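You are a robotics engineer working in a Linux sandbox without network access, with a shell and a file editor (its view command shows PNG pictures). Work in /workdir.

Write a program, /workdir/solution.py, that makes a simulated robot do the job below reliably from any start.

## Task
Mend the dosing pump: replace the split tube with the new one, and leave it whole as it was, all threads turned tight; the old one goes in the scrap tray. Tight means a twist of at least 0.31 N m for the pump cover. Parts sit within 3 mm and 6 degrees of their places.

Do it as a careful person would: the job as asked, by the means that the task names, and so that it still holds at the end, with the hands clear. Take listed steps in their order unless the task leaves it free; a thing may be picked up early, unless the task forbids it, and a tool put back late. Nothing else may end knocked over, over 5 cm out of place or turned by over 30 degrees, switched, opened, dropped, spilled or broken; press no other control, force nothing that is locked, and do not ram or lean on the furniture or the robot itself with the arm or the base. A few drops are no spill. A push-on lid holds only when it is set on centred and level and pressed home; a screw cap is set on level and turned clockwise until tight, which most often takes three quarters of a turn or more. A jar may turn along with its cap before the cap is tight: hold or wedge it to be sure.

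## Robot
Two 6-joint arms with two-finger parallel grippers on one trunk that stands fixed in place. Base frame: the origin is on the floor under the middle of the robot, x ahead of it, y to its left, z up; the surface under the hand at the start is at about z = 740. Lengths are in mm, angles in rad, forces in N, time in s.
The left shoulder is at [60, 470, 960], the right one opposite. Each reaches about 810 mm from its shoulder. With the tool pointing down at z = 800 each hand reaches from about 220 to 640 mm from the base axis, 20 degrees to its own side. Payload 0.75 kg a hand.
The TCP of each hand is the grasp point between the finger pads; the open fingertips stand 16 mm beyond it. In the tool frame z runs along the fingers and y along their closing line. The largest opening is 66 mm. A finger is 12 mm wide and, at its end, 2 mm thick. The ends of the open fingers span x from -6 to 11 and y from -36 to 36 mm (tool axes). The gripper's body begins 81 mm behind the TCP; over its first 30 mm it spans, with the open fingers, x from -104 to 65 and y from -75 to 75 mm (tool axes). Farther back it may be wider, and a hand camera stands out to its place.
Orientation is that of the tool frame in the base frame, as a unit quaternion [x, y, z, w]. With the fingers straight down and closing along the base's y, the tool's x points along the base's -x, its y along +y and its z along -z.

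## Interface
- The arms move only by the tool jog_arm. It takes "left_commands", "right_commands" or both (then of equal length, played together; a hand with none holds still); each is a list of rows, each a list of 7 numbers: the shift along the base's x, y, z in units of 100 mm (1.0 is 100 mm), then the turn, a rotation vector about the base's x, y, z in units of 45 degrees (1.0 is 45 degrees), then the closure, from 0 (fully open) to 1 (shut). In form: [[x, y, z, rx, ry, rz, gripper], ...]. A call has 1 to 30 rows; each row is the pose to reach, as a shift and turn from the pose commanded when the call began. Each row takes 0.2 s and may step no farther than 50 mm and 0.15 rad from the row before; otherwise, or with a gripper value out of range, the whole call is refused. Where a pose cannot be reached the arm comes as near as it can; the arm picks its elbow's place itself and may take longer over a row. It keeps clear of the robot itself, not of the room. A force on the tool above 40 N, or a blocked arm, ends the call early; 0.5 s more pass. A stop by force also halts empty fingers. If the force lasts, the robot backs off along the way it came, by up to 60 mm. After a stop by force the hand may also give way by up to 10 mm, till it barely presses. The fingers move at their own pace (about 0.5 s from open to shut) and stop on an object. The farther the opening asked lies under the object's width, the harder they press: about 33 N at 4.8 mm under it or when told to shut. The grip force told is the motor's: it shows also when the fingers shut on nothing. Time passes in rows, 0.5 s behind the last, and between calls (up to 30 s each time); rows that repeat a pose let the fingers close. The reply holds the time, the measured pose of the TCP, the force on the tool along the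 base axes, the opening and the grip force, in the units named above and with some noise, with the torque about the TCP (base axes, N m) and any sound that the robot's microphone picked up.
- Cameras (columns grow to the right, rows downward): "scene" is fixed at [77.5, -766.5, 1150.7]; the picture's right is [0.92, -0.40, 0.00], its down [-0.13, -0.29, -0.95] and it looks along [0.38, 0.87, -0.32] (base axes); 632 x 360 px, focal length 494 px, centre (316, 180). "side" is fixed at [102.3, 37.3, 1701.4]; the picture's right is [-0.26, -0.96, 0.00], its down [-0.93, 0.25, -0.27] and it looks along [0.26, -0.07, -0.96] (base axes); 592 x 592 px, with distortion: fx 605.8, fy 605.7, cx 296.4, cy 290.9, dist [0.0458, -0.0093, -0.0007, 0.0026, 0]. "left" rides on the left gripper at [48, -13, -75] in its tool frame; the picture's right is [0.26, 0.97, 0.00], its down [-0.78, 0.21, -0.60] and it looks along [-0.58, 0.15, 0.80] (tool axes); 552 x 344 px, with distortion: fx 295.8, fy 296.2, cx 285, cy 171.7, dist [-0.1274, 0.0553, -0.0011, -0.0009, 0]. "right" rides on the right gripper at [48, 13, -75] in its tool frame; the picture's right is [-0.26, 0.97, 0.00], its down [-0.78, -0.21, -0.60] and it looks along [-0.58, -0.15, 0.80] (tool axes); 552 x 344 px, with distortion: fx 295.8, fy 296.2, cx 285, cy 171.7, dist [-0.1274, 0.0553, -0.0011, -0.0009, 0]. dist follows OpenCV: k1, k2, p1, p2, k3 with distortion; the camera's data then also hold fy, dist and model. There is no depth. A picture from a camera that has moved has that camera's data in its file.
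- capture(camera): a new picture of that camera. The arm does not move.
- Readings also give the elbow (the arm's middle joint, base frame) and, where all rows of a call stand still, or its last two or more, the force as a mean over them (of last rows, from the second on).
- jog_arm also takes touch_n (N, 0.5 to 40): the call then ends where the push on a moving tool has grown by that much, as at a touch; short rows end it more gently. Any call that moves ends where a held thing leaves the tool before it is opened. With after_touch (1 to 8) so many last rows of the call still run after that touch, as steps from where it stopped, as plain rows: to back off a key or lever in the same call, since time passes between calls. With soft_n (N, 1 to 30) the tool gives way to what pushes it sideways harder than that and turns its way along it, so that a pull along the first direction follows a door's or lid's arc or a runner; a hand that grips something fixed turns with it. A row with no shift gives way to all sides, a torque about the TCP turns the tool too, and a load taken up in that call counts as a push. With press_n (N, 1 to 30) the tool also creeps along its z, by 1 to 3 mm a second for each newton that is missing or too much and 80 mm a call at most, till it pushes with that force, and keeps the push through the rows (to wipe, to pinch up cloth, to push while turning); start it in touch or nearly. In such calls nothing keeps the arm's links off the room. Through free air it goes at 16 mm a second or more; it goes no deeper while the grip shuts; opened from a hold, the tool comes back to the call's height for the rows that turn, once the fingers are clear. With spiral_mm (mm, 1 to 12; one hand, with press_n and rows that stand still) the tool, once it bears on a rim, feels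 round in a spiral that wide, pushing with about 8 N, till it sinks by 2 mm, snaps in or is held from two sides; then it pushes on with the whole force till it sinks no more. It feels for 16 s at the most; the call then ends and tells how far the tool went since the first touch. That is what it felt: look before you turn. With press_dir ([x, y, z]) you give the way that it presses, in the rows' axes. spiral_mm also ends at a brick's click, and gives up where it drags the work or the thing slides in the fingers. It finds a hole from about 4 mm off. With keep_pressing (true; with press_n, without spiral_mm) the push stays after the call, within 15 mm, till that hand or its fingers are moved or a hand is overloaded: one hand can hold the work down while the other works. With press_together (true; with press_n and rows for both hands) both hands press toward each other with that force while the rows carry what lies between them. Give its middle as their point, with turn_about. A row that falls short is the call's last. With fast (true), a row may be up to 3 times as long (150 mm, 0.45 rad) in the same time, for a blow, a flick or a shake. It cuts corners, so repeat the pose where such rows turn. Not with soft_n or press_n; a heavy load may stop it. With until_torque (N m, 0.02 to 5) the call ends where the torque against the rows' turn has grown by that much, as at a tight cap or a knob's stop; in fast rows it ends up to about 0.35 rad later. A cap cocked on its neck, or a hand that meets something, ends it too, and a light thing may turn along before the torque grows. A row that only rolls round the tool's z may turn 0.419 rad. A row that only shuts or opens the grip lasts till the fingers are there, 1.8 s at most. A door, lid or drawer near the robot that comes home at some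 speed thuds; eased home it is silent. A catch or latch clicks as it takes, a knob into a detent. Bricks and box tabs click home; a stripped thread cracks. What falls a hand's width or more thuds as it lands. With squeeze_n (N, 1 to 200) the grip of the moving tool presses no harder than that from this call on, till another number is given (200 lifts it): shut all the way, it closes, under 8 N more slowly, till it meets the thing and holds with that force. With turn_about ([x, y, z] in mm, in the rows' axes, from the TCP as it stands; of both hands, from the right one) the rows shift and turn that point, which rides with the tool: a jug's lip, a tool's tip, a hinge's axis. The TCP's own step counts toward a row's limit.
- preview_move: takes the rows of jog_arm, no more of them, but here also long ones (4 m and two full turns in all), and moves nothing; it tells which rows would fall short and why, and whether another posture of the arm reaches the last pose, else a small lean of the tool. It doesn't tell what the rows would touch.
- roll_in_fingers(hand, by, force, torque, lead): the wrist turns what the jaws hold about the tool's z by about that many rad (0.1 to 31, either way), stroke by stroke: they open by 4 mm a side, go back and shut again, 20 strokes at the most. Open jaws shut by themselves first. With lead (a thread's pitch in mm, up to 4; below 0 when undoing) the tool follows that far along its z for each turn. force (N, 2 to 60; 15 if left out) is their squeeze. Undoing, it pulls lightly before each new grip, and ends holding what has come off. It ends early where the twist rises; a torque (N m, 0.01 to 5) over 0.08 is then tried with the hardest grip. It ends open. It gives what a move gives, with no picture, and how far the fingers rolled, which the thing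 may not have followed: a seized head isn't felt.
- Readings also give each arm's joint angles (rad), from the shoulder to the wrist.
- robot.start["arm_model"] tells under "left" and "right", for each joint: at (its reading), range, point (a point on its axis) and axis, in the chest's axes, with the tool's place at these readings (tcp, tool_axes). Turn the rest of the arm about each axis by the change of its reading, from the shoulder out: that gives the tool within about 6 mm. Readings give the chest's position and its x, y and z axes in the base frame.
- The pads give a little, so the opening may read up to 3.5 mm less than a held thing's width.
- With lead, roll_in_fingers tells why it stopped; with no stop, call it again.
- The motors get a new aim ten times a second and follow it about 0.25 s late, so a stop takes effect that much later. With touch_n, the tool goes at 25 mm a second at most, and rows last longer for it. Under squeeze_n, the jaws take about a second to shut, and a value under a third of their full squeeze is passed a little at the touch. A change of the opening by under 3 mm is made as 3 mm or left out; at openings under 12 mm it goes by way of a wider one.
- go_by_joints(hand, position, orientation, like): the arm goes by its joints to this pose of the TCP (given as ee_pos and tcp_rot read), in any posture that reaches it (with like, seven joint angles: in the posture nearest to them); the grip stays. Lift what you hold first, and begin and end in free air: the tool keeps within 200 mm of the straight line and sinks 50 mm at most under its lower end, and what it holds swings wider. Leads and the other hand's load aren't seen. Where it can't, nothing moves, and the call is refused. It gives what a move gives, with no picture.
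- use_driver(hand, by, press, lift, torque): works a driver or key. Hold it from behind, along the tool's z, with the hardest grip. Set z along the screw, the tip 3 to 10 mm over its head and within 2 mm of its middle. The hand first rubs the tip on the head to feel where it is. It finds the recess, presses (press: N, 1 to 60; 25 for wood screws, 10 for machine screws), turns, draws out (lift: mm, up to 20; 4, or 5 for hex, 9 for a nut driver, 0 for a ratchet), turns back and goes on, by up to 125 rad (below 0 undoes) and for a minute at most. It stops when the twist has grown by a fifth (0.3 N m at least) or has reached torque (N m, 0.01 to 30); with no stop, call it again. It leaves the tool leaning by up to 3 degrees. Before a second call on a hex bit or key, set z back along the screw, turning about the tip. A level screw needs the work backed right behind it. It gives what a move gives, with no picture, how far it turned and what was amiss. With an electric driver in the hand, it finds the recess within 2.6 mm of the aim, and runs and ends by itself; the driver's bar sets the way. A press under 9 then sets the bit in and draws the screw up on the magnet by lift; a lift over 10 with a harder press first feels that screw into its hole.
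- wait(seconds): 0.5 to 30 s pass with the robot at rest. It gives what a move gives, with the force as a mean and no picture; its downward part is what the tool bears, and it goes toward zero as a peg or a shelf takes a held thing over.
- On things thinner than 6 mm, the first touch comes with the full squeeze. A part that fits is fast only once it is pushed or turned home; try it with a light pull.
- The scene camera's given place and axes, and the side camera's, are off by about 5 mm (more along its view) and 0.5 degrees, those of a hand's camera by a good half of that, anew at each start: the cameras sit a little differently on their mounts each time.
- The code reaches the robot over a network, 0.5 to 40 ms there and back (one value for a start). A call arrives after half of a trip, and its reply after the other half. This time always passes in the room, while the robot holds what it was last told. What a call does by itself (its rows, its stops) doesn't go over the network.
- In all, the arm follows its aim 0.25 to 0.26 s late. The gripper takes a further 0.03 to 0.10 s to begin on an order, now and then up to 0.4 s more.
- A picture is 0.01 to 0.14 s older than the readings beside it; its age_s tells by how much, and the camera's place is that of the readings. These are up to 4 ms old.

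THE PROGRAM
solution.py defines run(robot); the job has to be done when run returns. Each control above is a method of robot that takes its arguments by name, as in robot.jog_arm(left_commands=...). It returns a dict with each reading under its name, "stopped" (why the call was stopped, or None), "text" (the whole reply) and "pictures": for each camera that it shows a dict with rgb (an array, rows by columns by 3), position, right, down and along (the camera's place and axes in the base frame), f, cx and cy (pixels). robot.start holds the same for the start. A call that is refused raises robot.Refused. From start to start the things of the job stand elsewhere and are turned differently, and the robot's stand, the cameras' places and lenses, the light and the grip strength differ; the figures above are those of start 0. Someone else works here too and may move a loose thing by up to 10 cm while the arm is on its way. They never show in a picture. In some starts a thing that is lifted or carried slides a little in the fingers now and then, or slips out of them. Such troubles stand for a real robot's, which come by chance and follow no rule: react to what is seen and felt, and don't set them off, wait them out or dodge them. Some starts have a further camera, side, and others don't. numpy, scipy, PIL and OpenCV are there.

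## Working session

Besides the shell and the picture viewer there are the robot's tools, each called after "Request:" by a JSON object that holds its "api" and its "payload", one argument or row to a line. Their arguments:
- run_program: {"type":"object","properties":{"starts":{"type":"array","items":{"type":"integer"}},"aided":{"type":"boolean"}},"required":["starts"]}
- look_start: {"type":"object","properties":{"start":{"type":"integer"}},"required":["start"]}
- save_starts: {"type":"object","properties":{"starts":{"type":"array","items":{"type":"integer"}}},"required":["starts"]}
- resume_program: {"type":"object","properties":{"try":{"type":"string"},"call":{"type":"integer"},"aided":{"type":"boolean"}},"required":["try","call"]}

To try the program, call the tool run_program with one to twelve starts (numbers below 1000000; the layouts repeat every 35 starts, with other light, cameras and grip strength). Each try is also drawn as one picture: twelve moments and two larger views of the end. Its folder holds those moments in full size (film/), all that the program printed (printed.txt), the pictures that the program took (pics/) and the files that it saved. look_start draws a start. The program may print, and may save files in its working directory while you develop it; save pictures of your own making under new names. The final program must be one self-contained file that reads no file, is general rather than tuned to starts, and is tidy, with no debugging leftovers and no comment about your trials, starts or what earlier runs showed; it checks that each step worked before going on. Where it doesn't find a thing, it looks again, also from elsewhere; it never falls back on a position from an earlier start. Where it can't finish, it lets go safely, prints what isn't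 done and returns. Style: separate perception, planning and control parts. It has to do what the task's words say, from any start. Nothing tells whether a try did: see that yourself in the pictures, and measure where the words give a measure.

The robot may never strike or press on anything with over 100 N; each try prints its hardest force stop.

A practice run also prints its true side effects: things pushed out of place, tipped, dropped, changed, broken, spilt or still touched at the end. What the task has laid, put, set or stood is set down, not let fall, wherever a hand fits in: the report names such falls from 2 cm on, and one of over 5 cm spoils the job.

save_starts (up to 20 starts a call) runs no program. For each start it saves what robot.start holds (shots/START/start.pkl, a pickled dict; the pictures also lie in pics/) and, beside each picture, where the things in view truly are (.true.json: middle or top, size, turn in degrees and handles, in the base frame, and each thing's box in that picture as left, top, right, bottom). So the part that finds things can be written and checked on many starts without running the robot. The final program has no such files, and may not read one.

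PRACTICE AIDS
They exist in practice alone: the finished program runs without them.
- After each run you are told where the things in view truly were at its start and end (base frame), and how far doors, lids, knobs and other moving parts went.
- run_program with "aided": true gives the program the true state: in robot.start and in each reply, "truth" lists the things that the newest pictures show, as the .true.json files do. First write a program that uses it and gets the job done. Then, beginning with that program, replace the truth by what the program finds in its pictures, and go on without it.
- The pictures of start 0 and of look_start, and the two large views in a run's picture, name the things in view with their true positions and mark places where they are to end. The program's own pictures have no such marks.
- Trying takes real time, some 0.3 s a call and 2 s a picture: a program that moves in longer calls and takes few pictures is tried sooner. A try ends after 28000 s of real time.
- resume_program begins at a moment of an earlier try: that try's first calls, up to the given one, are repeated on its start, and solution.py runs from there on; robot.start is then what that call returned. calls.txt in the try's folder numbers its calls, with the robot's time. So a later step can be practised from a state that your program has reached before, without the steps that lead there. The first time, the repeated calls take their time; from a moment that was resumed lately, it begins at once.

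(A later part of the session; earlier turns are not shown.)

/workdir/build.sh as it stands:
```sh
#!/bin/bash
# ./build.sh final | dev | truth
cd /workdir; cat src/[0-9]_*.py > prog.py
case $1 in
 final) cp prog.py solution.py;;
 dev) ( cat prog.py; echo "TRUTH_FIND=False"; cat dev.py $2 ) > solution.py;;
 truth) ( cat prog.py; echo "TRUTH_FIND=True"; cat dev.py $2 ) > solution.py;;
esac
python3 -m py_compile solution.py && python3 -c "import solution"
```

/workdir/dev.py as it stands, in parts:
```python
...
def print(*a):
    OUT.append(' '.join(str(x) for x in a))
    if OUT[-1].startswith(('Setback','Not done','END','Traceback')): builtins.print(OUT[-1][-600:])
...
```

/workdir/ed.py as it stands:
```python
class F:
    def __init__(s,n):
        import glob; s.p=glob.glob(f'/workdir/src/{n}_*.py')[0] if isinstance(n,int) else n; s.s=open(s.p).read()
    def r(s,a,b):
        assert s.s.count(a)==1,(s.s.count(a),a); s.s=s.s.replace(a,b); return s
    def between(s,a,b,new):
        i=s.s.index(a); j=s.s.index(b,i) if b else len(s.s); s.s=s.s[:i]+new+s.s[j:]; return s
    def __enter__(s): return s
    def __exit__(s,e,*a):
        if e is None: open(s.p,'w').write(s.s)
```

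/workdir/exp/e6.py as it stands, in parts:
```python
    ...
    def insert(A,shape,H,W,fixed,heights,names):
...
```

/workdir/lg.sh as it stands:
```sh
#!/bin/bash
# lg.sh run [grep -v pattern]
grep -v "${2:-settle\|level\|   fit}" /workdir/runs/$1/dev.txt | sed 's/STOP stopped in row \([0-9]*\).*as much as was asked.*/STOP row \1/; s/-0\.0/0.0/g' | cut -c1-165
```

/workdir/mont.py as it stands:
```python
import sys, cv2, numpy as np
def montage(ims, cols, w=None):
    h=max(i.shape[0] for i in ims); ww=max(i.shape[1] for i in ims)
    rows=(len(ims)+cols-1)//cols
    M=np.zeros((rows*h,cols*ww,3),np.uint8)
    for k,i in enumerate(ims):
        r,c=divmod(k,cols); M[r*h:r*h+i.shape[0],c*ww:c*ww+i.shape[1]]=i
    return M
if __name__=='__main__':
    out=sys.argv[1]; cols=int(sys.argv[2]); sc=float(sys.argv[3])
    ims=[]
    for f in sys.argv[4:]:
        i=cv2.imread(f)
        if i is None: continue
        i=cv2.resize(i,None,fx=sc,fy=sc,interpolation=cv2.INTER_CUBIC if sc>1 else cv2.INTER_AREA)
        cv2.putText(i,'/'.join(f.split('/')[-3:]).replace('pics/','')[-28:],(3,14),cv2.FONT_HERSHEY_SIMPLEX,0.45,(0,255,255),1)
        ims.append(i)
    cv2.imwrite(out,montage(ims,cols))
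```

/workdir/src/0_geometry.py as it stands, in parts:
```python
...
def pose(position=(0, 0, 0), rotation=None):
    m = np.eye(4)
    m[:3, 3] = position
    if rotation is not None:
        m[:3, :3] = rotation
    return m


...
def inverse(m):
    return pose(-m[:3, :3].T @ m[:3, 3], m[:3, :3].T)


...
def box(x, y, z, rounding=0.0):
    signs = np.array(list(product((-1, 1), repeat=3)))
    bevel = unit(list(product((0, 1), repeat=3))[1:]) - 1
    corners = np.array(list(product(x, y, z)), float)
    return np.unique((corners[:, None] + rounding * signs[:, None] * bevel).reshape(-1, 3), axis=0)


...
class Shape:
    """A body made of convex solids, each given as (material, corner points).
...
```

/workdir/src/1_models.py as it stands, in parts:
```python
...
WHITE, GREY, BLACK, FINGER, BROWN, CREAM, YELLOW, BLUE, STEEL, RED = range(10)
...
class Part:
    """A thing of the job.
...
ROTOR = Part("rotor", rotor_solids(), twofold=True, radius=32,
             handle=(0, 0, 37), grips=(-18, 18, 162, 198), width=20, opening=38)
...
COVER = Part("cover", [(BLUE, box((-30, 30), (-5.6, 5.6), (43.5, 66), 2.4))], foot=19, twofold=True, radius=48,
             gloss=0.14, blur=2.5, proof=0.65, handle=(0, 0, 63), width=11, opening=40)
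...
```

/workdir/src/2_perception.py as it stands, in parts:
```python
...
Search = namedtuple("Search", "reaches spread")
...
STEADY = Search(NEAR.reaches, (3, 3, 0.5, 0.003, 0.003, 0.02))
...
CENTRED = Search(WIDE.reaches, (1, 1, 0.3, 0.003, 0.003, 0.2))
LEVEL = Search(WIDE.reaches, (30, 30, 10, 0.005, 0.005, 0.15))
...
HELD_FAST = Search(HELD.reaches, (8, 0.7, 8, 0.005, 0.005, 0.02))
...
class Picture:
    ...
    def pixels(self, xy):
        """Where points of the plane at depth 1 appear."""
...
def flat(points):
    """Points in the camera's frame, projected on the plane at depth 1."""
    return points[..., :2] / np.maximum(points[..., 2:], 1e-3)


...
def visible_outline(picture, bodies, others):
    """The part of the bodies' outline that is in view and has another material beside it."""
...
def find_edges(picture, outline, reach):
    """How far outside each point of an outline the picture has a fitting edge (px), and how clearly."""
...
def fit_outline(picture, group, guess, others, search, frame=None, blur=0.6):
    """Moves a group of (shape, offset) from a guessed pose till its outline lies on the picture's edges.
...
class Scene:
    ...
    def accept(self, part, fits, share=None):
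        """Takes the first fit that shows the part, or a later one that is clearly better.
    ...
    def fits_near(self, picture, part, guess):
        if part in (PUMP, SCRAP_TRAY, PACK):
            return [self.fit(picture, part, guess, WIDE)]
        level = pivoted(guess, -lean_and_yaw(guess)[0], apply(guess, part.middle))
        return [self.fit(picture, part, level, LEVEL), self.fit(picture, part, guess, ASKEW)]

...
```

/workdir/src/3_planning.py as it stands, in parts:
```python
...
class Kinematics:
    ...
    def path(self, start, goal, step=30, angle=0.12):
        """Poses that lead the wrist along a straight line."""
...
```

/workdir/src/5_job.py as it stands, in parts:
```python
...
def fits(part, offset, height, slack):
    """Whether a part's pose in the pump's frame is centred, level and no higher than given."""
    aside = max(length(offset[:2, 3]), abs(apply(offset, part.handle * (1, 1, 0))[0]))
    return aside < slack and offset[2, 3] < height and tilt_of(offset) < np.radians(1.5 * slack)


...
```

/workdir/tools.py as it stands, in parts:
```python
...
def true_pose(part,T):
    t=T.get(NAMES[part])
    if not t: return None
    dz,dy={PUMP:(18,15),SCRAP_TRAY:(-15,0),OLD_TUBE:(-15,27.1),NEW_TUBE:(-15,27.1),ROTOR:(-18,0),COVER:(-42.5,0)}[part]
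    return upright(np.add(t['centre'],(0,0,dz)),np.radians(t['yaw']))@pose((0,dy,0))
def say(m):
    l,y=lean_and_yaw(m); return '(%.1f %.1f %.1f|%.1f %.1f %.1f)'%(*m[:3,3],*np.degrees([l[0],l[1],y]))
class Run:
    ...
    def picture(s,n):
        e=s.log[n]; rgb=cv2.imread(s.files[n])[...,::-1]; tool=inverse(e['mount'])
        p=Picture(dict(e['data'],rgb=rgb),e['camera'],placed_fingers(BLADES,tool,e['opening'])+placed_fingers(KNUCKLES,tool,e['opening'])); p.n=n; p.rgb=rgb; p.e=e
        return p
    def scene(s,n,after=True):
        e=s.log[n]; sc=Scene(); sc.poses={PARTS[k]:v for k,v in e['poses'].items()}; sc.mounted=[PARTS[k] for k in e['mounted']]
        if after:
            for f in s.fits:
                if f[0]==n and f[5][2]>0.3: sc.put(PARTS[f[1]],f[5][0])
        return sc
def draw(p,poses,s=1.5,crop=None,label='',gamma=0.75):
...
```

Request:
{"api": "run_program", "payload": {
  "starts": [85,70,25,57,8,34,14,96,98,99,101,104],
  "aided": true
}}

```text
start 85: the program ran to its end; ended at 498 s after 351 calls; force stops 0; side effects: none; picture: runs/040_start85/film.png
truly, at the start (base frame, mm): dosing pump middle [501.0, -83.0, 789.0], turned -78.0 degrees; new tube middle [397.0, 52.0, 760.0], turned -90.0 degrees; pump rotor middle [515.0, -80.0, 825.0], turned -78.0 degrees; pump cover middle [515.0, -80.0, 849.0], turned -78.0 degrees; split tube middle [489.0, -86.0, 822.0], turned -78.0 degrees; scrap tray top [455.0, -255.0, 749.0], turned -90.0 degrees; service tray middle [465.0, -107.0, 748.0], turned -90.0 degrees; scrap tray middle [455.0, -255.0, 760.0], turned -90.0 degrees
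truly, at the end (base frame, mm): dosing pump middle [502.0, -83.0, 789.0], turned -79.0 degrees; new tube middle [492.0, -85.0, 822.0], turned -78.0 degrees; pump rotor middle [516.0, -80.0, 825.0], turned -77.0 degrees; pump cover middle [517.0, -80.0, 849.0], turned -89.0 degrees; split tube middle [458.0, -254.0, 764.0], turned -91.0 degrees; scrap tray top [456.0, -255.0, 749.0], turned -90.0 degrees; scrap tray middle [456.0, -255.0, 760.0], turned -90.0 degrees; blue coupling middle [411.0, -491.0, 748.0], turned 0.0 degrees; red coupling middle [497.0, -481.0, 748.0], turned 0.0 degrees; red coupling middle [368.0, -601.0, 748.0], turned 0.0 degrees; service tray middle [465.0, -107.0, 748.0], turned -90.0 degrees; detergent pack middle [614.0, -505.0, 822.0], turned -90.0 degrees; black plug middle [325.0, -633.0, 748.0], turned 180.0 degrees; blue coupling middle [454.0, -651.0, 748.0], turned 0.0 degrees
END 351 calls 498.2 s; cpu 27 new tubeT(-1 1 0|t0 y1) rotorT(-0 -1 0|t0 y2)

start 70: the program ran to its end; ended at 517 s after 340 calls; force stops 0; side effects: none; picture: runs/040_start70/film.png
truly, at the start (base frame, mm): dosing pump middle [355.0, -15.0, 789.0], turned -91.0 degrees; new tube middle [329.0, 113.0, 760.0], turned -88.0 degrees; pump rotor middle [370.0, -15.0, 825.0], turned -91.0 degrees; pump cover middle [370.0, -15.0, 849.0], turned -91.0 degrees; split tube middle [342.0, -14.0, 822.0], turned -91.0 degrees; scrap tray top [397.0, -193.0, 749.0], turned -88.0 degrees; scrap tray middle [397.0, -193.0, 760.0], turned -88.0 degrees; service tray middle [402.0, -45.0, 748.0], turned -88.0 degrees
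truly, at the end (base frame, mm): dosing pump middle [356.0, -13.0, 789.0], turned -91.0 degrees; new tube middle [346.0, -13.0, 822.0], turned -91.0 degrees; pump rotor middle [371.0, -14.0, 825.0], turned -91.0 degrees; pump cover middle [371.0, -13.0, 850.0], turned -96.0 degrees; split tube middle [400.0, -195.0, 764.0], turned -89.0 degrees; scrap tray top [398.0, -192.0, 749.0], turned -88.0 degrees; blue coupling middle [361.0, -491.0, 748.0], turned 0.0 degrees; scrap tray middle [398.0, -192.0, 760.0], turned -88.0 degrees; red coupling middle [447.0, -481.0, 748.0], turned 0.0 degrees; detergent pack middle [565.0, -504.0, 822.0], turned -90.0 degrees; red coupling middle [318.0, -601.0, 748.0], turned 0.0 degrees; black plug middle [275.0, -633.0, 748.0], turned -180.0 degrees; rinse aid pack middle [565.0, -605.0, 822.0], turned -90.0 degrees; blue coupling middle [404.0, -651.0, 748.0], turned 0.0 degrees; service tray middle [403.0, -44.0, 748.0], turned -88.0 degrees
END 340 calls 517.3 s; cpu 33 new tubeT(0 2 0|t0 y0) rotorT(1 0 0|t0 y1)

start 25: the program ran to its end; ended at 466 s after 322 calls; force stops 0; side effects: none; picture: runs/040_start25/film.png
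truly, at the start (base frame, mm): dosing pump middle [392.0, -18.0, 789.0], turned -99.0 degrees; new tube middle [337.0, 109.0, 760.0], turned -88.0 degrees; pump rotor middle [407.0, -20.0, 825.0], turned -99.0 degrees; pump cover middle [407.0, -20.0, 849.0], turned -99.0 degrees; split tube middle [380.0, -16.0, 822.0], turned -99.0 degrees; scrap tray top [407.0, -197.0, 749.0], turned -88.0 degrees; scrap tray middle [407.0, -197.0, 760.0], turned -88.0 degrees; service tray middle [411.0, -48.0, 748.0], turned -88.0 degrees; blue coupling middle [361.0, -391.0, 748.0], turned 0.0 degrees; red coupling middle [447.0, -381.0, 748.0], turned 0.0 degrees; detergent pack middle [565.0, -404.0, 822.0], turned -90.0 degrees
truly, at the end (base frame, mm): dosing pump middle [394.0, -20.0, 789.0], turned -100.0 degrees; new tube middle [384.0, -18.0, 822.0], turned -100.0 degrees; pump rotor middle [409.0, -23.0, 825.0], turned -103.0 degrees; pump cover middle [409.0, -23.0, 850.0], turned -104.0 degrees; split tube middle [405.0, -198.0, 764.0], turned -88.0 degrees; scrap tray top [407.0, -196.0, 749.0], turned -88.0 degrees; blue coupling middle [361.0, -391.0, 748.0], turned 0.0 degrees; red coupling middle [447.0, -381.0, 748.0], turned 0.0 degrees; red coupling middle [318.0, -501.0, 748.0], turned 0.0 degrees; scrap tray middle [407.0, -196.0, 760.0], turned -88.0 degrees; detergent pack middle [565.0, -404.0, 822.0], turned -90.0 degrees; black plug middle [275.0, -533.0, 748.0], turned -180.0 degrees; blue coupling middle [404.0, -551.0, 748.0], turned 0.0 degrees; rinse aid pack middle [565.0, -505.0, 822.0], turned -90.0 degrees; blue hose middle [362.0, -625.0, 744.0]; red hose middle [447.0, -615.0, 744.0]
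END 322 calls 465.9 s; cpu 21 new tubeT(-0 2 0|t0 y0) rotorT(0 0 0|t0 y-3)

start 57: the program ran to its end; ended at 505 s after 364 calls; force stops 0; side effects: none; picture: runs/040_start57/film.png
truly, at the start (base frame, mm): dosing pump middle [368.0, 13.0, 789.0], turned -81.0 degrees; new tube middle [431.0, 155.0, 760.0], turned -77.0 degrees; pump rotor middle [383.0, 16.0, 825.0], turned -81.0 degrees; pump cover middle [383.0, 16.0, 849.0], turned -81.0 degrees; split tube middle [356.0, 11.0, 822.0], turned -81.0 degrees; scrap tray top [404.0, -166.0, 749.0], turned -86.0 degrees; scrap tray middle [404.0, -166.0, 760.0], turned -86.0 degrees; service tray middle [405.0, -17.0, 748.0], turned -86.0 degrees; blue coupling middle [361.0, -391.0, 748.0], turned 0.0 degrees; red coupling middle [447.0, -381.0, 748.0], turned 0.0 degrees; detergent pack middle [564.0, -404.0, 822.0], turned -90.0 degrees; pump leaflet middle [709.0, 17.0, 873.0], turned -90.0 degrees
truly, at the end (base frame, mm): dosing pump middle [370.0, 11.0, 789.0], turned -81.0 degrees; new tube middle [360.0, 9.0, 822.0], turned -81.0 degrees; pump rotor middle [385.0, 14.0, 825.0], turned -83.0 degrees; pump cover middle [385.0, 14.0, 850.0], turned -78.0 degrees; split tube middle [407.0, -169.0, 764.0], turned -87.0 degrees; scrap tray top [405.0, -167.0, 749.0], turned -86.0 degrees; blue coupling middle [361.0, -391.0, 748.0], turned 0.0 degrees; red coupling middle [447.0, -381.0, 748.0], turned 0.0 degrees; red coupling middle [318.0, -501.0, 748.0], turned 0.0 degrees; black plug middle [275.0, -533.0, 748.0], turned 180.0 degrees; detergent pack middle [564.0, -404.0, 822.0], turned -90.0 degrees; scrap tray middle [405.0, -167.0, 760.0], turned -86.0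 degrees; blue coupling middle [404.0, -551.0, 748.0], turned 0.0 degrees; rinse aid pack middle [564.0, -505.0, 822.0], turned -90.0 degrees; blue hose middle [362.0, -625.0, 744.0]; red hose middle [447.0, -615.0, 744.0]
END 364 calls 504.7 s; cpu 27 new tubeT(0 2 0|t0 y0) rotorT(-1 0 0|t0 y-2)

start 8: the program ran to its end; ended at 445 s after 312 calls; force stops 0; side effects: none; picture: runs/040_start8/film.png
truly, at the start (base frame, mm): dosing pump middle [453.0, 47.0, 789.0], turned -85.0 degrees; new tube middle [346.0, 170.0, 760.0], turned -90.0 degrees; pump rotor middle [468.0, 48.0, 825.0], turned -85.0 degrees; pump cover middle [468.0, 48.0, 849.0], turned -85.0 degrees; split tube middle [440.0, 46.0, 822.0], turned -85.0 degrees; scrap tray top [403.0, -138.0, 749.0], turned -90.0 degrees; scrap tray middle [403.0, -138.0, 760.0], turned -90.0 degrees; service tray middle [413.0, 10.0, 748.0], turned -90.0 degrees; blue coupling middle [361.0, -391.0, 748.0], turned 0.0 degrees; red coupling middle [447.0, -381.0, 748.0], turned 0.0 degrees; detergent pack middle [564.0, -404.0, 822.0], turned -90.0 degrees; pump leaflet middle [733.0, 19.0, 873.0], turned -93.0 degrees
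truly, at the end (base frame, mm): dosing pump middle [454.0, 45.0, 789.0], turned -85.0 degrees; new tube middle [443.0, 44.0, 822.0], turned -84.0 degrees; pump rotor middle [469.0, 47.0, 825.0], turned -85.0 degrees; pump cover middle [307.0, 295.0, 763.0], turned -176.0 degrees; split tube middle [406.0, -144.0, 764.0], turned -91.0 degrees; scrap tray top [404.0, -139.0, 749.0], turned -90.0 degrees; blue coupling middle [361.0, -391.0, 748.0], turned 0.0 degrees; red coupling middle [447.0, -381.0, 748.0], turned 0.0 degrees; red coupling middle [318.0, -501.0, 748.0], turned 0.0 degrees; black plug middle [275.0, -533.0, 748.0], turned 180.0 degrees; detergent pack middle [564.0, -404.0, 822.0], turned -90.0 degrees; blue coupling middle [404.0, -551.0, 748.0], turned 0.0 degrees; scrap tray middle [404.0, -139.0, 760.0], turned -90.0 degrees; rinse aid pack middle [564.0, -505.0, 822.0], turned -90.0 degrees; blue hose middle [362.0, -625.0, 744.0]; red hose middle [447.0, -615.0, 744.0]
Setback: the cover is not where it was.
Setback: the fingers missed the cover.
Setback: the fingers missed the cover.
Setback: the cover is not where it was.
Not done: screw the cover on tight.
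END 312 calls 445.2 s; cpu 21 new tubeT(-0 1 0|t0 y1) rotorT(-1 0 0|t0 y0)

start 34: the program ran to its end; ended at 552 s after 348 calls; force stops 0; side effects: none; picture: runs/040_start34/film.png
truly, at the start (base frame, mm): dosing pump middle [422.0, -14.0, 789.0], turned -95.0 degrees; new tube middle [340.0, 153.0, 760.0], turned -92.0 degrees; pump rotor middle [437.0, -16.0, 825.0], turned -95.0 degrees; pump cover middle [437.0, -16.0, 849.0], turned -95.0 degrees; split tube middle [409.0, -13.0, 822.0], turned -95.0 degrees; scrap tray top [389.0, -157.0, 749.0], turned -92.0 degrees; scrap tray middle [389.0, -157.0, 760.0], turned -92.0 degrees; service tray middle [403.0, -9.0, 748.0], turned -92.0 degrees
truly, at the end (base frame, mm): dosing pump middle [422.0, -14.0, 789.0], turned -95.0 degrees; new tube middle [412.0, -13.0, 822.0], turned -95.0 degrees; pump rotor middle [437.0, -15.0, 825.0], turned -98.0 degrees; pump cover middle [437.0, -15.0, 850.0], turned -113.0 degrees; split tube middle [390.0, -157.0, 764.0], turned -92.0 degrees; scrap tray top [390.0, -156.0, 749.0], turned -92.0 degrees; blue coupling middle [361.0, -391.0, 748.0], turned 0.0 degrees; red coupling middle [318.0, -501.0, 748.0], turned 0.0 degrees; red coupling middle [447.0, -381.0, 748.0], turned 0.0 degrees; detergent pack middle [564.0, -404.0, 822.0], turned -90.0 degrees; black plug middle [275.0, -533.0, 748.0], turned 180.0 degrees; scrap tray middle [390.0, -156.0, 760.0], turned -92.0 degrees; blue coupling middle [404.0, -551.0, 748.0], turned 0.0 degrees; rinse aid pack middle [564.0, -505.0, 822.0], turned -90.0 degrees; blue hose middle [362.0, -625.0, 744.0]; red hose middle [447.0, -615.0, 744.0]
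Setback: the cover slipped out of the fingers.
END 348 calls 552.2 s; cpu 23 new tubeT(-1 2 0|t0 y1) rotorT(-0 0 0|t0 y-3)

start 14: the program ran to its end; ended at 512 s after 354 calls; force stops 0; side effects: none; picture: runs/040_start14/film.png
truly, at the start (base frame, mm): dosing pump middle [428.0, 22.0, 789.0], turned -85.0 degrees; new tube middle [334.0, 134.0, 760.0], turned -86.0 degrees; pump rotor middle [443.0, 23.0, 825.0], turned -85.0 degrees; pump cover middle [443.0, 23.0, 849.0], turned -85.0 degrees; split tube middle [416.0, 20.0, 822.0], turned -85.0 degrees; scrap tray top [412.0, -170.0, 749.0], turned -86.0 degrees; scrap tray middle [412.0, -170.0, 760.0], turned -86.0 degrees; service tray middle [412.0, -21.0, 748.0], turned -86.0 degrees; blue coupling middle [361.0, -391.0, 748.0], turned 0.0 degrees; red coupling middle [447.0, -381.0, 748.0], turned 0.0 degrees; detergent pack middle [564.0, -404.0, 822.0], turned -90.0 degrees; pump leaflet middle [730.0, -5.0, 873.0], turned -85.0 degrees; red coupling middle [318.0, -501.0, 748.0], turned 0.0 degrees; rinse aid pack middle [564.0, -505.0, 822.0], turned -90.0 degrees; blue coupling middle [404.0, -551.0, 748.0], turned 0.0 degrees
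truly, at the end (base frame, mm): dosing pump middle [429.0, 22.0, 789.0], turned -85.0 degrees; new tube middle [419.0, 22.0, 822.0], turned -85.0 degrees; pump rotor middle [444.0, 24.0, 825.0], turned 95.0 degrees; pump cover middle [444.0, 24.0, 850.0], turned -84.0 degrees; split tube middle [408.0, -173.0, 764.0], turned -87.0 degrees; scrap tray top [412.0, -170.0, 749.0], turned -86.0 degrees; blue coupling middle [361.0, -391.0, 748.0], turned 0.0 degrees; red coupling middle [318.0, -501.0, 748.0], turned 0.0 degrees; red coupling middle [447.0, -381.0, 748.0], turned 0.0 degrees; black plug middle [275.0, -533.0, 748.0], turned 180.0 degrees; detergent pack middle [564.0, -404.0, 822.0], turned -90.0 degrees; scrap tray middle [412.0, -170.0, 760.0], turned -86.0 degrees; blue coupling middle [404.0, -551.0, 748.0], turned 0.0 degrees; rinse aid pack middle [564.0, -505.0, 822.0], turned -90.0 degrees; blue hose middle [362.0, -625.0, 744.0]; red hose middle [447.0, -615.0, 744.0]
Setback: the rotor slipped out of the fingers.
END 354 calls 512.4 s; cpu 29 new tubeT(-1 2 0|t0 y0) rotorT(-1 0 0|t0 y-180)

start 96: the program ran to its end; ended at 438 s after 302 calls; force stops 0; side effects: none; picture: runs/040_start96/film.png
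truly, at the start (base frame, mm): dosing pump middle [369.0, 68.0, 789.0], turned -79.0 degrees; new tube middle [353.0, 235.0, 760.0], turned -87.0 degrees; pump rotor middle [384.0, 71.0, 825.0], turned -79.0 degrees; pump cover middle [384.0, 71.0, 849.0], turned -79.0 degrees; split tube middle [357.0, 66.0, 822.0], turned -79.0 degrees; scrap tray top [400.0, -92.0, 749.0], turned -87.0 degrees; scrap tray middle [400.0, -92.0, 760.0], turned -87.0 degrees; service tray middle [402.0, 56.0, 748.0], turned -87.0 degrees; blue coupling middle [361.0, -341.0, 748.0], turned 0.0 degrees; red coupling middle [447.0, -331.0, 748.0], turned 0.0 degrees; detergent pack middle [564.0, -355.0, 822.0], turned -90.0 degrees; pump leaflet middle [691.0, 158.0, 873.0], turned -85.0 degrees
truly, at the end (base frame, mm): dosing pump middle [370.0, 67.0, 789.0], turned -79.0 degrees; new tube middle [359.0, 65.0, 822.0], turned -78.0 degrees; pump rotor middle [384.0, 71.0, 825.0], turned -80.0 degrees; pump cover middle [384.0, 70.0, 850.0], turned -93.0 degrees; split tube middle [403.0, -94.0, 764.0], turned -87.0 degrees; scrap tray top [401.0, -93.0, 749.0], turned -87.0 degrees; blue coupling middle [361.0, -341.0, 748.0], turned 0.0 degrees; red coupling middle [318.0, -451.0, 748.0], turned 0.0 degrees; black plug middle [275.0, -483.0, 748.0], turned 180.0 degrees; red coupling middle [447.0, -331.0, 748.0], turned 0.0 degrees; blue coupling middle [404.0, -501.0, 748.0], turned 0.0 degrees; detergent pack middle [564.0, -355.0, 822.0], turned -90.0 degrees; rinse aid pack middle [564.0, -456.0, 822.0], turned -90.0 degrees; blue hose middle [362.0, -575.0, 744.0]; red hose middle [447.0, -565.0, 744.0]; scrap tray middle [401.0, -93.0, 760.0], turned -87.0 degrees
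END 302 calls 437.9 s; cpu 24 new tubeT(1 1 0|t0 y0) rotorT(-0 -1 0|t0 y-2)

start 98: the program ran to its end; ended at 484 s after 314 calls; force stops 0; side effects: none; picture: runs/040_start98/film.png
truly, at the start (base frame, mm): dosing pump middle [472.0, 53.0, 789.0], turned -107.0 degrees; new tube middle [445.0, 208.0, 760.0], turned -93.0 degrees; pump rotor middle [486.0, 49.0, 825.0], turned -107.0 degrees; pump cover middle [486.0, 49.0, 849.0], turned -107.0 degrees; split tube middle [460.0, 56.0, 822.0], turned -107.0 degrees; scrap tray top [487.0, -102.0, 749.0], turned -93.0 degrees; scrap tray middle [487.0, -102.0, 760.0], turned -93.0 degrees; service tray middle [504.0, 45.0, 748.0], turned -93.0 degrees; blue coupling middle [461.0, -341.0, 748.0], turned 0.0 degrees; red coupling middle [547.0, -331.0, 748.0], turned 0.0 degrees
truly, at the end (base frame, mm): dosing pump middle [473.0, 51.0, 789.0], turned -107.0 degrees; new tube middle [463.0, 54.0, 822.0], turned -106.0 degrees; pump rotor middle [487.0, 47.0, 825.0], turned -107.0 degrees; pump cover middle [487.0, 47.0, 850.0], turned -105.0 degrees; split tube middle [488.0, -105.0, 764.0], turned -93.0 degrees; scrap tray top [488.0, -103.0, 749.0], turned -93.0 degrees; blue coupling middle [461.0, -341.0, 748.0], turned 0.0 degrees; red coupling middle [418.0, -451.0, 748.0], turned 0.0 degrees; black plug middle [375.0, -483.0, 748.0], turned 180.0 degrees; red coupling middle [547.0, -331.0, 748.0], turned 0.0 degrees; blue coupling middle [504.0, -501.0, 748.0], turned 0.0 degrees; blue hose middle [462.0, -575.0, 744.0]; scrap tray middle [488.0, -103.0, 760.0], turned -93.0 degrees; detergent pack middle [664.0, -355.0, 822.0], turned -90.0 degrees; rinse aid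 pack middle [664.0, -456.0, 822.0], turned -90.0 degrees; red hose middle [547.0, -565.0, 744.0]
END 314 calls 483.8 s; cpu 23 new tubeT(1 2 0|t0 y1) rotorT(-0 -0 0|t0 y1)

start 99: the program ran to its end; ended at 476 s after 322 calls; force stops 0; side effects: none; picture: runs/040_start99/film.png
truly, at the start (base frame, mm): dosing pump middle [470.0, 42.0, 789.0], turned -90.0 degrees; new tube middle [451.0, 172.0, 760.0], turned -89.0 degrees; pump rotor middle [485.0, 42.0, 825.0], turned -90.0 degrees; pump cover middle [485.0, 42.0, 849.0], turned -90.0 degrees; split tube middle [458.0, 42.0, 822.0], turned -90.0 degrees; scrap tray top [512.0, -135.0, 749.0], turned -89.0 degrees; scrap tray middle [512.0, -135.0, 760.0], turned -89.0 degrees; service tray middle [520.0, 13.0, 748.0], turned -89.0 degrees; blue coupling middle [461.0, -391.0, 748.0], turned 0.0 degrees
truly, at the end (base frame, mm): dosing pump middle [481.0, 43.0, 789.0], turned -94.0 degrees; new tube middle [470.0, 44.0, 822.0], turned -95.0 degrees; pump rotor middle [496.0, 42.0, 825.0], turned -93.0 degrees; pump cover middle [495.0, 42.0, 850.0], turned -89.0 degrees; split tube middle [515.0, -138.0, 764.0], turned -90.0 degrees; scrap tray top [514.0, -137.0, 749.0], turned -89.0 degrees; blue coupling middle [461.0, -391.0, 748.0], turned 0.0 degrees; red coupling middle [418.0, -501.0, 748.0], turned 0.0 degrees; black plug middle [375.0, -533.0, 748.0], turned 180.0 degrees; red coupling middle [547.0, -381.0, 748.0], turned 0.0 degrees; blue coupling middle [504.0, -551.0, 748.0], turned 0.0 degrees; scrap tray middle [514.0, -137.0, 760.0], turned -89.0 degrees; detergent pack middle [664.0, -404.0, 822.0], turned -90.0 degrees; blue hose middle [462.0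, -625.0, 744.0]
END 322 calls 476.2 s; cpu 21 new tubeT(0 1 0|t0 y-1) rotorT(-0 0 0|t0 y1)

start 101: the program ran to its end; ended at 480 s after 329 calls; force stops 0; side effects: none; picture: runs/040_start101/film.png
truly, at the start (base frame, mm): dosing pump middle [409.0, 32.0, 789.0], turned -100.0 degrees; new tube middle [349.0, 175.0, 760.0], turned -93.0 degrees; pump rotor middle [424.0, 30.0, 825.0], turned -100.0 degrees; pump cover middle [424.0, 30.0, 849.0], turned -100.0 degrees; split tube middle [397.0, 35.0, 822.0], turned -100.0 degrees; scrap tray top [389.0, -135.0, 749.0], turned -93.0 degrees; scrap tray middle [389.0, -135.0, 760.0], turned -93.0 degrees; service tray middle [407.0, 12.0, 748.0], turned -93.0 degrees; blue coupling middle [361.0, -391.0, 748.0], turned 0.0 degrees; red coupling middle [447.0, -381.0, 748.0], turned 0.0 degrees; detergent pack middle [564.0, -404.0, 822.0], turned -90.0 degrees
truly, at the end (base frame, mm): dosing pump middle [410.0, 31.0, 789.0], turned -100.0 degrees; new tube middle [400.0, 32.0, 822.0], turned -100.0 degrees; pump rotor middle [424.0, 28.0, 825.0], turned -100.0 degrees; pump cover middle [425.0, 28.0, 850.0], turned -96.0 degrees; split tube middle [392.0, -138.0, 764.0], turned -94.0 degrees; scrap tray top [390.0, -136.0, 749.0], turned -93.0 degrees; blue coupling middle [361.0, -391.0, 748.0], turned 0.0 degrees; red coupling middle [318.0, -501.0, 748.0], turned 0.0 degrees; red coupling middle [447.0, -381.0, 748.0], turned 0.0 degrees; black plug middle [275.0, -533.0, 748.0], turned 180.0 degrees; detergent pack middle [564.0, -404.0, 822.0], turned -90.0 degrees; blue coupling middle [404.0, -551.0, 748.0], turned 0.0 degrees; scrap tray middle [390.0, -136.0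, 760.0], turned -93.0 degrees; rinse aid pack middle [564.0, -505.0, 822.0], turned -90.0 degrees; blue hose middle [362.0, -625.0, 744.0]; red hose middle [447.0, -615.0, 744.0]
END 329 calls 480.5 s; cpu 29 new tubeT(-0 2 0|t0 y0) rotorT(1 -1 0|t0 y0)

start 104: the program ran to its end; ended at 500 s after 315 calls; force stops 0; side effects: none; picture: runs/040_start104/film.png
truly, at the start (base frame, mm): dosing pump middle [422.0, -14.0, 789.0], turned -95.0 degrees; new tube middle [340.0, 153.0, 760.0], turned -92.0 degrees; pump rotor middle [437.0, -15.0, 825.0], turned -95.0 degrees; pump cover middle [437.0, -15.0, 849.0], turned -95.0 degrees; split tube middle [409.0, -13.0, 822.0], turned -95.0 degrees; scrap tray top [389.0, -157.0, 749.0], turned -92.0 degrees; scrap tray middle [389.0, -157.0, 760.0], turned -92.0 degrees; service tray middle [403.0, -9.0, 748.0], turned -92.0 degrees; blue coupling middle [361.0, -391.0, 748.0], turned 0.0 degrees; red coupling middle [447.0, -381.0, 748.0], turned 0.0 degrees; detergent pack middle [565.0, -404.0, 822.0], turned -90.0 degrees; pump leaflet middle [708.0, 27.0, 873.0], turned -82.0 degrees; red coupling middle [318.0, -501.0, 748.0], turned 0.0 degrees
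truly, at the end (base frame, mm): dosing pump middle [423.0, -13.0, 789.0], turned -95.0 degrees; new tube middle [413.0, -11.0, 822.0], turned -96.0 degrees; pump rotor middle [438.0, -14.0, 825.0], turned -93.0 degrees; pump cover middle [438.0, -14.0, 850.0], turned -98.0 degrees; split tube middle [392.0, -157.0, 764.0], turned -92.0 degrees; scrap tray top [390.0, -155.0, 749.0], turned -92.0 degrees; blue coupling middle [361.0, -391.0, 748.0], turned 0.0 degrees; red coupling middle [447.0, -381.0, 748.0], turned 0.0 degrees; red coupling middle [318.0, -501.0, 748.0], turned 0.0 degrees; black plug middle [275.0, -533.0, 748.0], turned -180.0 degrees; detergent pack middle [565.0, -404.0, 822.0], turned -90.0 degrees; scrap tray middle [390.0, -155.0, 760.0], turned -92.0 degrees; blue coupling middle [404.0, -551.0, 748.0], turned 0.0 degrees; rinse aid pack middle [565.0, -505.0, 822.0], turned -90.0 degrees; blue hose middle [362.0, -625.0, 744.0]; red hose middle [447.0, -615.0, 744.0]
END 315 calls 500.2 s; cpu 22 new tubeT(0 2 0|t0 y-1) rotorT(-0 0 0|t0 y2)
```

```bash
cd /workdir && ./lg.sh 040_start8 "level" | sed -n '/Done: fit the rotor/,$p' | cut -c1-170 | head -42; grep -h "carry" runs/040_start8/dev.txt runs/040_start85/dev.txt | cut -c1-170
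```

```text
Done: fit the rotor.
   plan cover left (0.0 0.0 63.0|0.0 -15.0 180.0)  [341, 561]
   fit251 pump 0.94/583 c0.72 (479.8 58.1 807.4|0.1 0.3 -85.3) T(468.9 46.3 807|t0 y-85)
   plan cover left (0.0 0.0 63.0|0.0 -15.0 180.0)  [341, 561]
   fit254 cover 1.00/83 c0.95 0.82/91 c0.80 (312.7 321.3 723.1|0.0 0.0 179.4) T(309 315 720.5|t0 y180)
   settle 2 tol 2.0 [-1.2 -0.3  0.4] 0.1
   fit258 cover 0.62/116 c0.94 0.61/114 c0.94 0.65/144 c0.59 NOT SEEN T(309 315 720.5|t0 y180)
Setback: the cover is not where it was.
   plan cover left (0.0 0.0 63.0|0.0 -15.0 180.0)  [339, 561]
   fit263 pump 0.93/575 c0.71 (481.6 57.6 807.1|-0.1 -0.1 -85.3) T(468.9 46.3 807|t0 y-85)
   plan cover left (0.0 0.0 63.0|0.0 -15.0 180.0)  [339, 560]
   fit266 cover 1.00/83 c0.94 0.80/94 c0.75 (311.7 320.6 725.8|0.0 0.0 179.7) T(309 315 720.5|t0 y180)
   settle 1 tol 2.0 [-0.1 -1.2  1.3] 0.2
   fit269 cover 0.54/116 c0.87 0.62/112 c0.95 0.66/140 c0.58 (301.2 318.9 740.1|-0.1 -0.1 179.4) T(309 315 720.5|t0 y180)
   settle 4 tol 1.0 [1.2 0.6 0.3] 0.1
[274] close_on l (299.5 318.5 803.2|0.1 15.3 -0.7) s331 F 0 0 3 M 0.07 -0.11 0.01 tw0.01 w 0.0
Setback: the fingers missed the cover.
   plan cover left (0.0 0.0 63.0|0.0 -15.0 180.0)  [331, 560]
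   fit280 pump 0.94/553 c0.73 (480.9 58.5 807.3|0.1 0.1 -85.3) T(468.9 46.3 807|t0 y-85)
   plan cover left (0.0 0.0 63.0|0.0 -15.0 180.0)  [331, 560]
   anywhere283 cover 1.00/75 c0.95 (309.7 301.1 724.7|0.0 0.0 3.1) 1.00/75 c0.95 (309.7 301.1 725.0|0.0 0.0 -176.8) T(307 295 720.5|t0 y-176)
   fit283 cover 0.00/82 c0.01 0.00/82 c0.01 1.00/75 c0.95 (309.7 301.1 724.7|0.0 0.0 -176.9) T(307 295 720.5|t0 y-176)
   fit287 cover 1.00/81 c0.95 0.79/94 c0.73 (311.6 300.9 722.7|0.0 0.0 -176.7) T(307 295 720.5|t0 y-176)
   plan cover left (0.0 0.0 63.0|0.0 -15.0 180.0)  [346, 560]
   fit290 cover 1.00/82 c0.95 0.80/95 c0.73 (311.7 301.1 722.8|0.0 0.0 -176.8) T(307 295 720.5|t0 y-176)
   settle 2 tol 2.0 [-2.   0.  -0.3] 0.2
   fit294 cover 0.63/116 c0.95 0.63/114 c0.95 0.78/134 c0.66 (311.6 298.1 741.2|-0.2 1.9 -176.7) T(307 295 720.5|t0 y-176)
   settle 2 tol 1.0 [ 0.4  0.4 -0.7] 0.3
[297] close_on l (313.6 297.7 804.9|-1.1 16.6 3.1) s354 F 2 0 -4 M 0.12 0.06 0.02 tw0.05 w 0.0
Setback: the fingers missed the cover.
   plan cover left (0.0 0.0 63.0|0.0 -15.0 180.0)  [355, 560]
   fit303 pump 0.94/560 c0.73 (481.5 57.3 806.9|0.0 0.0 -85.3) T(468.9 46.3 807|t0 y-85)
   plan cover left (0.0 0.0 63.0|0.0 -15.0 180.0)  [355, 560]
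   anywhere306 cover 1.00/76 c0.94 (311.7 300.4 724.7|0.0 0.0 3.4) 1.00/76 c0.93 (311.7 300.6 724.2|0.0 0.0 -176.6) T(307 295 720.5|t0 y-176)
   fit306 cover 0.82/85 c0.78 0.79/87 c0.75 1.00/76 c0.94 (311.7 300.4 724.7|0.0 0.0 -176.6) T(307 295 720.5|t0 y-176)
   settle 1 tol 2.0 [-0.1 -0.1  0.6] 0.3
   fit309 cover 0.55/116 c0.89 0.62/112 c0.96 0.64/143 c0.58 NOT SEEN T(307 295 720.5|t0 y-176)
Setback: the cover is not where it was.
Not done: screw the cover on tight.
END 312 calls 445.2 s; cpu 21 new tubeT(-0 1 0|t0 y1) rotorT(-1 0 0|t0 y0)
   carry [477  62 891] [477  62 905] [393 198 905] [393 198 842] [317 321 842] [317 321 833]
   carry [476  58 886] [476  58 900] [421 182 900] [421 182 847] [309 431 847] [309 431 827]
   carry [395  48 862] [395  48 877] [ 366 -134  877] [ 366 -134  885]
   carry [310 179 772] [310 179 876] [408  54 876] [408  54 880]
   carry [303 427 777] [303 427 819] [319 394 819] [319 394 847] [420 182 847] [420 182 900] [479  59 900] [479  59 893]
   carry [518 -83 895] [518 -83 910] [ 431 -258  910] [ 431 -258  842] [ 357 -409  842] [ 357 -409  836]
   carry [517 -84 882] [517 -84 902] [ 493 -222  902] [ 493 -222  841] [ 470 -361  841] [ 470 -361  826] [ 462 -405  826] [ 462 -405  825]
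   carry [451 -95 862] [451 -95 877] [ 424 -263  877] [ 424 -263  883]
   carry [358  49 767] [358  49 802] [370  31 802] [370  31 873] [451 -99 873] [451 -99 877]
   carry [ 462 -407  779] [ 462 -407  830] [ 472 -358  830] [ 472 -358  851] [ 498 -225  851] [ 498 -225  875] [ 500 -218  875] [ 500 -218  907] [525 -86 907] [525 -86 89
   carry [ 364 -414  783] [ 364 -414  826] [ 375 -390  826] [ 375 -390  847] [ 445 -247  847] [ 445 -247  909] [527 -81 909] [527 -81 920]
```

```bash
cd /workdir && python3 - <<'E'
from tools import *
r=Run('040_start8'); ims=[]
for n in (254,258,269,294):
    p=r.picture(n); sc=r.scene(n,after=False)
    ims.append(draw(p,{COVER:sc.poses[COVER]},1.6,(100,20,380,260),f'{n}'))
cv2.imwrite('v/a.png',montage(ims,2))
E
```

```text
(no output)
```

View /workdir/v/a.png

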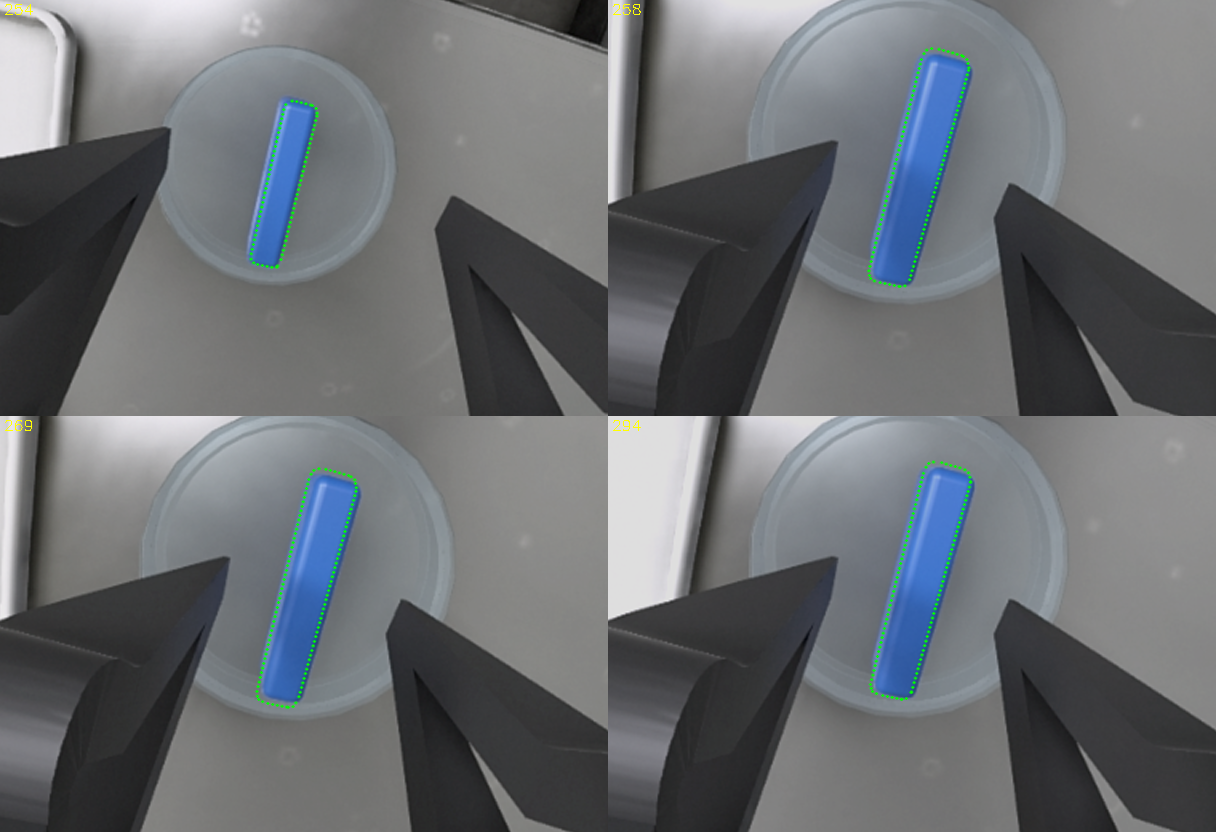

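```bash
cd /workdir && python3 - <<'E'
from tools import *
r=Run('040_start8'); ims=[]
for n in (258,294):
    p=r.picture(n)
    for f in [f for f in r.fits if f[0]==n][::2]:
        m=f[5][0]; print(n,say(m),f[5][1:])
        o=visible_outline(p,[(COVER.shape,inverse(p.camera)@m)],p.fingers); off,cl=find_edges(p,o,2.5)
        s=3; im=cv2.resize(p.rgb[...,::-1],None,fx=s,fy=s,interpolation=cv2.INTER_CUBIC)
        for q,a,c in zip((p.pixels(flat(o.points))+0.5)*s-0.5,off,cl): cv2.circle(im,tuple(int(v) for v in q.round()),2,(0,255,0) if c>0.2 else (0,0,255),-1)
        ims.append(im[30*s:215*s,245*s:345*s])
cv2.imwrite('v/a.png',montage(ims,4))
p=r.picture(258); print(p.rgb[120,270:325:2].T)
E
```

```text
258 (313.5 322.3 722.7|0.0 0.1 179.3) (116, np.float64(0.6206896551724138), np.float64(0.938869049948196))
258 (301.9 319.6 740.1|0.7 -0.5 179.4) (144, np.float64(0.6458333333333334), np.float64(0.586455886950373))
294 (312.3 302.4 722.4|0.0 0.0 -177.0) (116, np.float64(0.6293103448275862), np.float64(0.9451778146182594))
294 (311.6 298.1 741.2|-0.2 1.9 -176.7) (134, np.float64(0.7835820895522388), np.float64(0.6564099545618765))
[[ 91  92  90  82  91  83  59  48  76  69  49  46  46  47  47  46  47  46  46  37  32  58  89  90  89  95  96  98]
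 [ 98  99  97  96 120 117 102 101 129 123 105 103 104 105 104 105 104 105 105  91  74  77  98  96  97 101 104 106]
 [103 104 101 119 185 193 188 201 229 223 207 206 208 208 209 209 209 209 208 188 153 116 103  97  98 103 105 107]]
```

View /workdir/v/a.png

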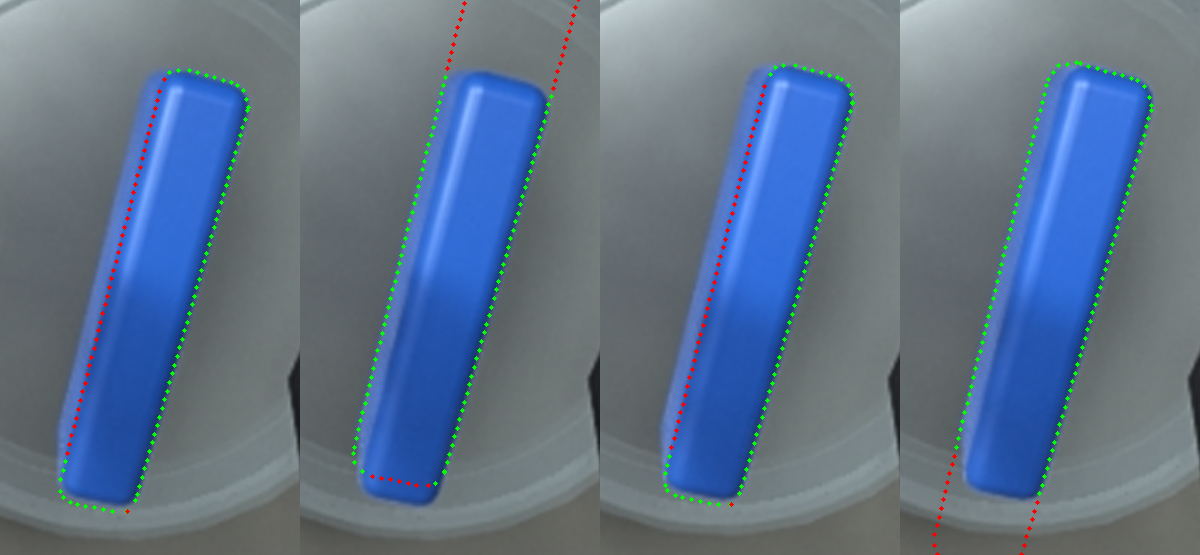

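```bash
cd /workdir && cat > exp/p3.py <<'E'
from ed import F
with F(1) as f:
    f.between('# The cover is clear, so only','# One finger in','''# The cover is clear, so only its blue wing is modelled. Seen edge-on, the wing's sides mostly mirror the light.
WING = [(BLUE, box((-30, 30), (-5.6, 5.6), (43.5, 66), 2.4))]
MATT_WING = Shape(WING)
COVER = Part("cover", WING, foot=19, twofold=True, radius=48, gloss=0.14, blur=2.5, proof=0.65,
             handle=(0, 0, 63), width=11, opening=40)

''')
with F(2) as f:
    f.r('''        if part is ROTOR:
            fit = fit_outline(picture, bodies, turned''','''        if part is COVER and fit.share < 0.85:
            matt = fit_outline(picture, [(MATT_WING, np.eye(4))], view @ guess, others, search, frame, part.blur)
            fit = matt if matt.share > fit.share else fit
        if part is ROTOR:
            fit = fit_outline(picture, bodies, turned''')
    f.r('''        if fits[0].share < part.proof + 0.15:
            fits += self.fits_near(picture, part, self.poses[part])
        return self.accept(part, fits)
''','''        if fits[0].share < 0.6:
            fits += self.fits_near(picture, part, self.poses[part])
        return self.accept(part, fits, share=0.45)
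''')
E
PYTHONPATH=. python3 exp/p3.py && ./build.sh dev && cat > exp/w3.py <<'E'
import sys; sys.path.insert(0,'.')
from tools import *
for d in sorted(glob.glob('runs/03[6-9]_*')+glob.glob('runs/040_*')):
    r=Run(d[5:])
    for f in r.fits:
        if f[1]=='cover' and 0.4<f[5][2]<0.85 and f[5][1]>=30 and f[3] in (tuple(STEADY),tuple(CENTRED),tuple(HELD_FAST),tuple(LEVEL)):
            p=r.picture(f[0]); sc=r.scene(f[0],False); q=sc.fit(p,COVER,f[2],Search(*f[3]),f[4])
            t=true_pose(COVER,p.e['truth'])
            if q.share>f[5][2]+0.03: print(r.name,f[0],f[3][1][2],'%.2f->%.2f'%(f[5][2],q.share),(q.pose[:3,3]-f[2][:3,3]).round(0),(f[5][0][:3,3]-f[2][:3,3]).round(0), t is not None and (q.pose[:3,3]-t[:3,3]).round(0))
E
python3 exp/w3.py | head -50
```

```text
036_start14 71 8 0.85->0.99 [ 1.  0. -1.] [0. 0. 0.] [11. 12. -1.]
036_start8 274 10 0.68->0.73 [  5.   2. -10.] [2. 6. 7.] [ 7. -3. -8.]
036_start8 294 8 0.69->0.76 [-0.  1. -1.] [ 1. -3.  4.] [10. 13. -1.]
037_start22 310 10 0.48->0.55 [-2.  0.  8.] [-1. -1.  3.] [ 2. 15. 14.]
037_start22 310 10 0.50->0.54 [-2.  0.  8.] [-1. -3.  0.] [ 2. 15. 14.]
039_start85 254 10 0.45->0.54 [ 1. -8.  1.] [-0. -8.  2.] [-316. -244.  746.]
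039_start85 254 10 0.45->0.51 [ 1. -9. -0.] [-0. -9.  1.] [-316. -245.  745.]
039_start85 257 10 0.48->0.60 [-3.  2.  5.] [0. 1. 9.] [-314. -255.  751.]
039_start85 257 10 0.48->0.61 [-3.  2.  7.] [0. 1. 9.] [-314. -255.  753.]
039_start85 261 10 0.52->0.59 [-1. -1.  3.] [-0. -2.  8.] [-306. -255.  748.]
039_start85 277 10 0.52->0.64 [1. 2. 5.] [1. 1. 7.] [-304. -255.  751.]
039_start85 277 10 0.49->0.59 [1. 2. 3.] [1. 1. 8.] [-304. -255.  748.]
039_start85 294 10 0.53->0.61 [ 0. -1.  6.] [ 0. -1.  8.] [-305. -255.  752.]
039_start85 294 10 0.51->0.60 [ 0. -1.  5.] [ 0. -1.  8.] [-305. -255.  751.]
039_start89 65 8 0.85->0.93 [ 1. -0. -1.] [ 0. -0. -1.] [-4. -3. -1.]
039_start89 256 8 0.85->0.97 [ 1. -1. -1.] [0. 0. 0.] [-3. -4. -1.]
039_start89 259 8 0.82->0.96 [ 1. -1. -2.] [ 0.  0. -0.] [-3. -4. -1.]
039_start89 261 8 0.79->0.95 [ 1. -1. -2.] [ 0.  0. -0.] [-3. -4. -1.]
039_start93 300 8 0.84->1.00 [ 1. -0. -0.] [ 0.  0. -0.] [-2. 15. -1.]
040_start70 70 8 0.72->1.00 [-1. -0. -7.] [-1.  0. -7.] [-5. -1. -3.]
040_start8 258 0.5 0.62->0.99 [ 1.  1. -0.] [ 1.  1. -0.] [4. 7. 2.]
040_start8 258 10 0.61->1.00 [ 1.  1. -2.] [ 1.  2. -3.] [4. 7. 1.]
040_start8 269 0.5 0.54->0.90 [1. 1. 0.] [1. 1. 0.] [4. 7. 5.]
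040_start8 269 10 0.62->1.00 [ 1.  1. -4.] [ 1.  2. -5.] [4. 7. 1.]
040_start8 294 0.5 0.63->1.00 [ 1.  1. -0.] [ 1.  1. -0.] [5. 7. 2.]
040_start8 294 10 0.63->1.00 [ 1.  1. -2.] [ 1.  2. -2.] [5. 7. 1.]
040_start8 306 10 0.82->0.86 [ -5.   2. -10.] [-1. -0.  4.] [ 2.  5. 10.]
040_start8 309 0.5 0.55->0.91 [1. 1. 0.] [1. 1. 0.] [5. 7. 4.]
040_start8 309 10 0.62->1.00 [ 0.  2. -3.] [ 0.  2. -4.] [5. 7. 1.]
040_start85 72 8 0.84->1.00 [  0.  -0. -18.] [ -1.  -1. -12.] [ 3. -3. -2.]
```

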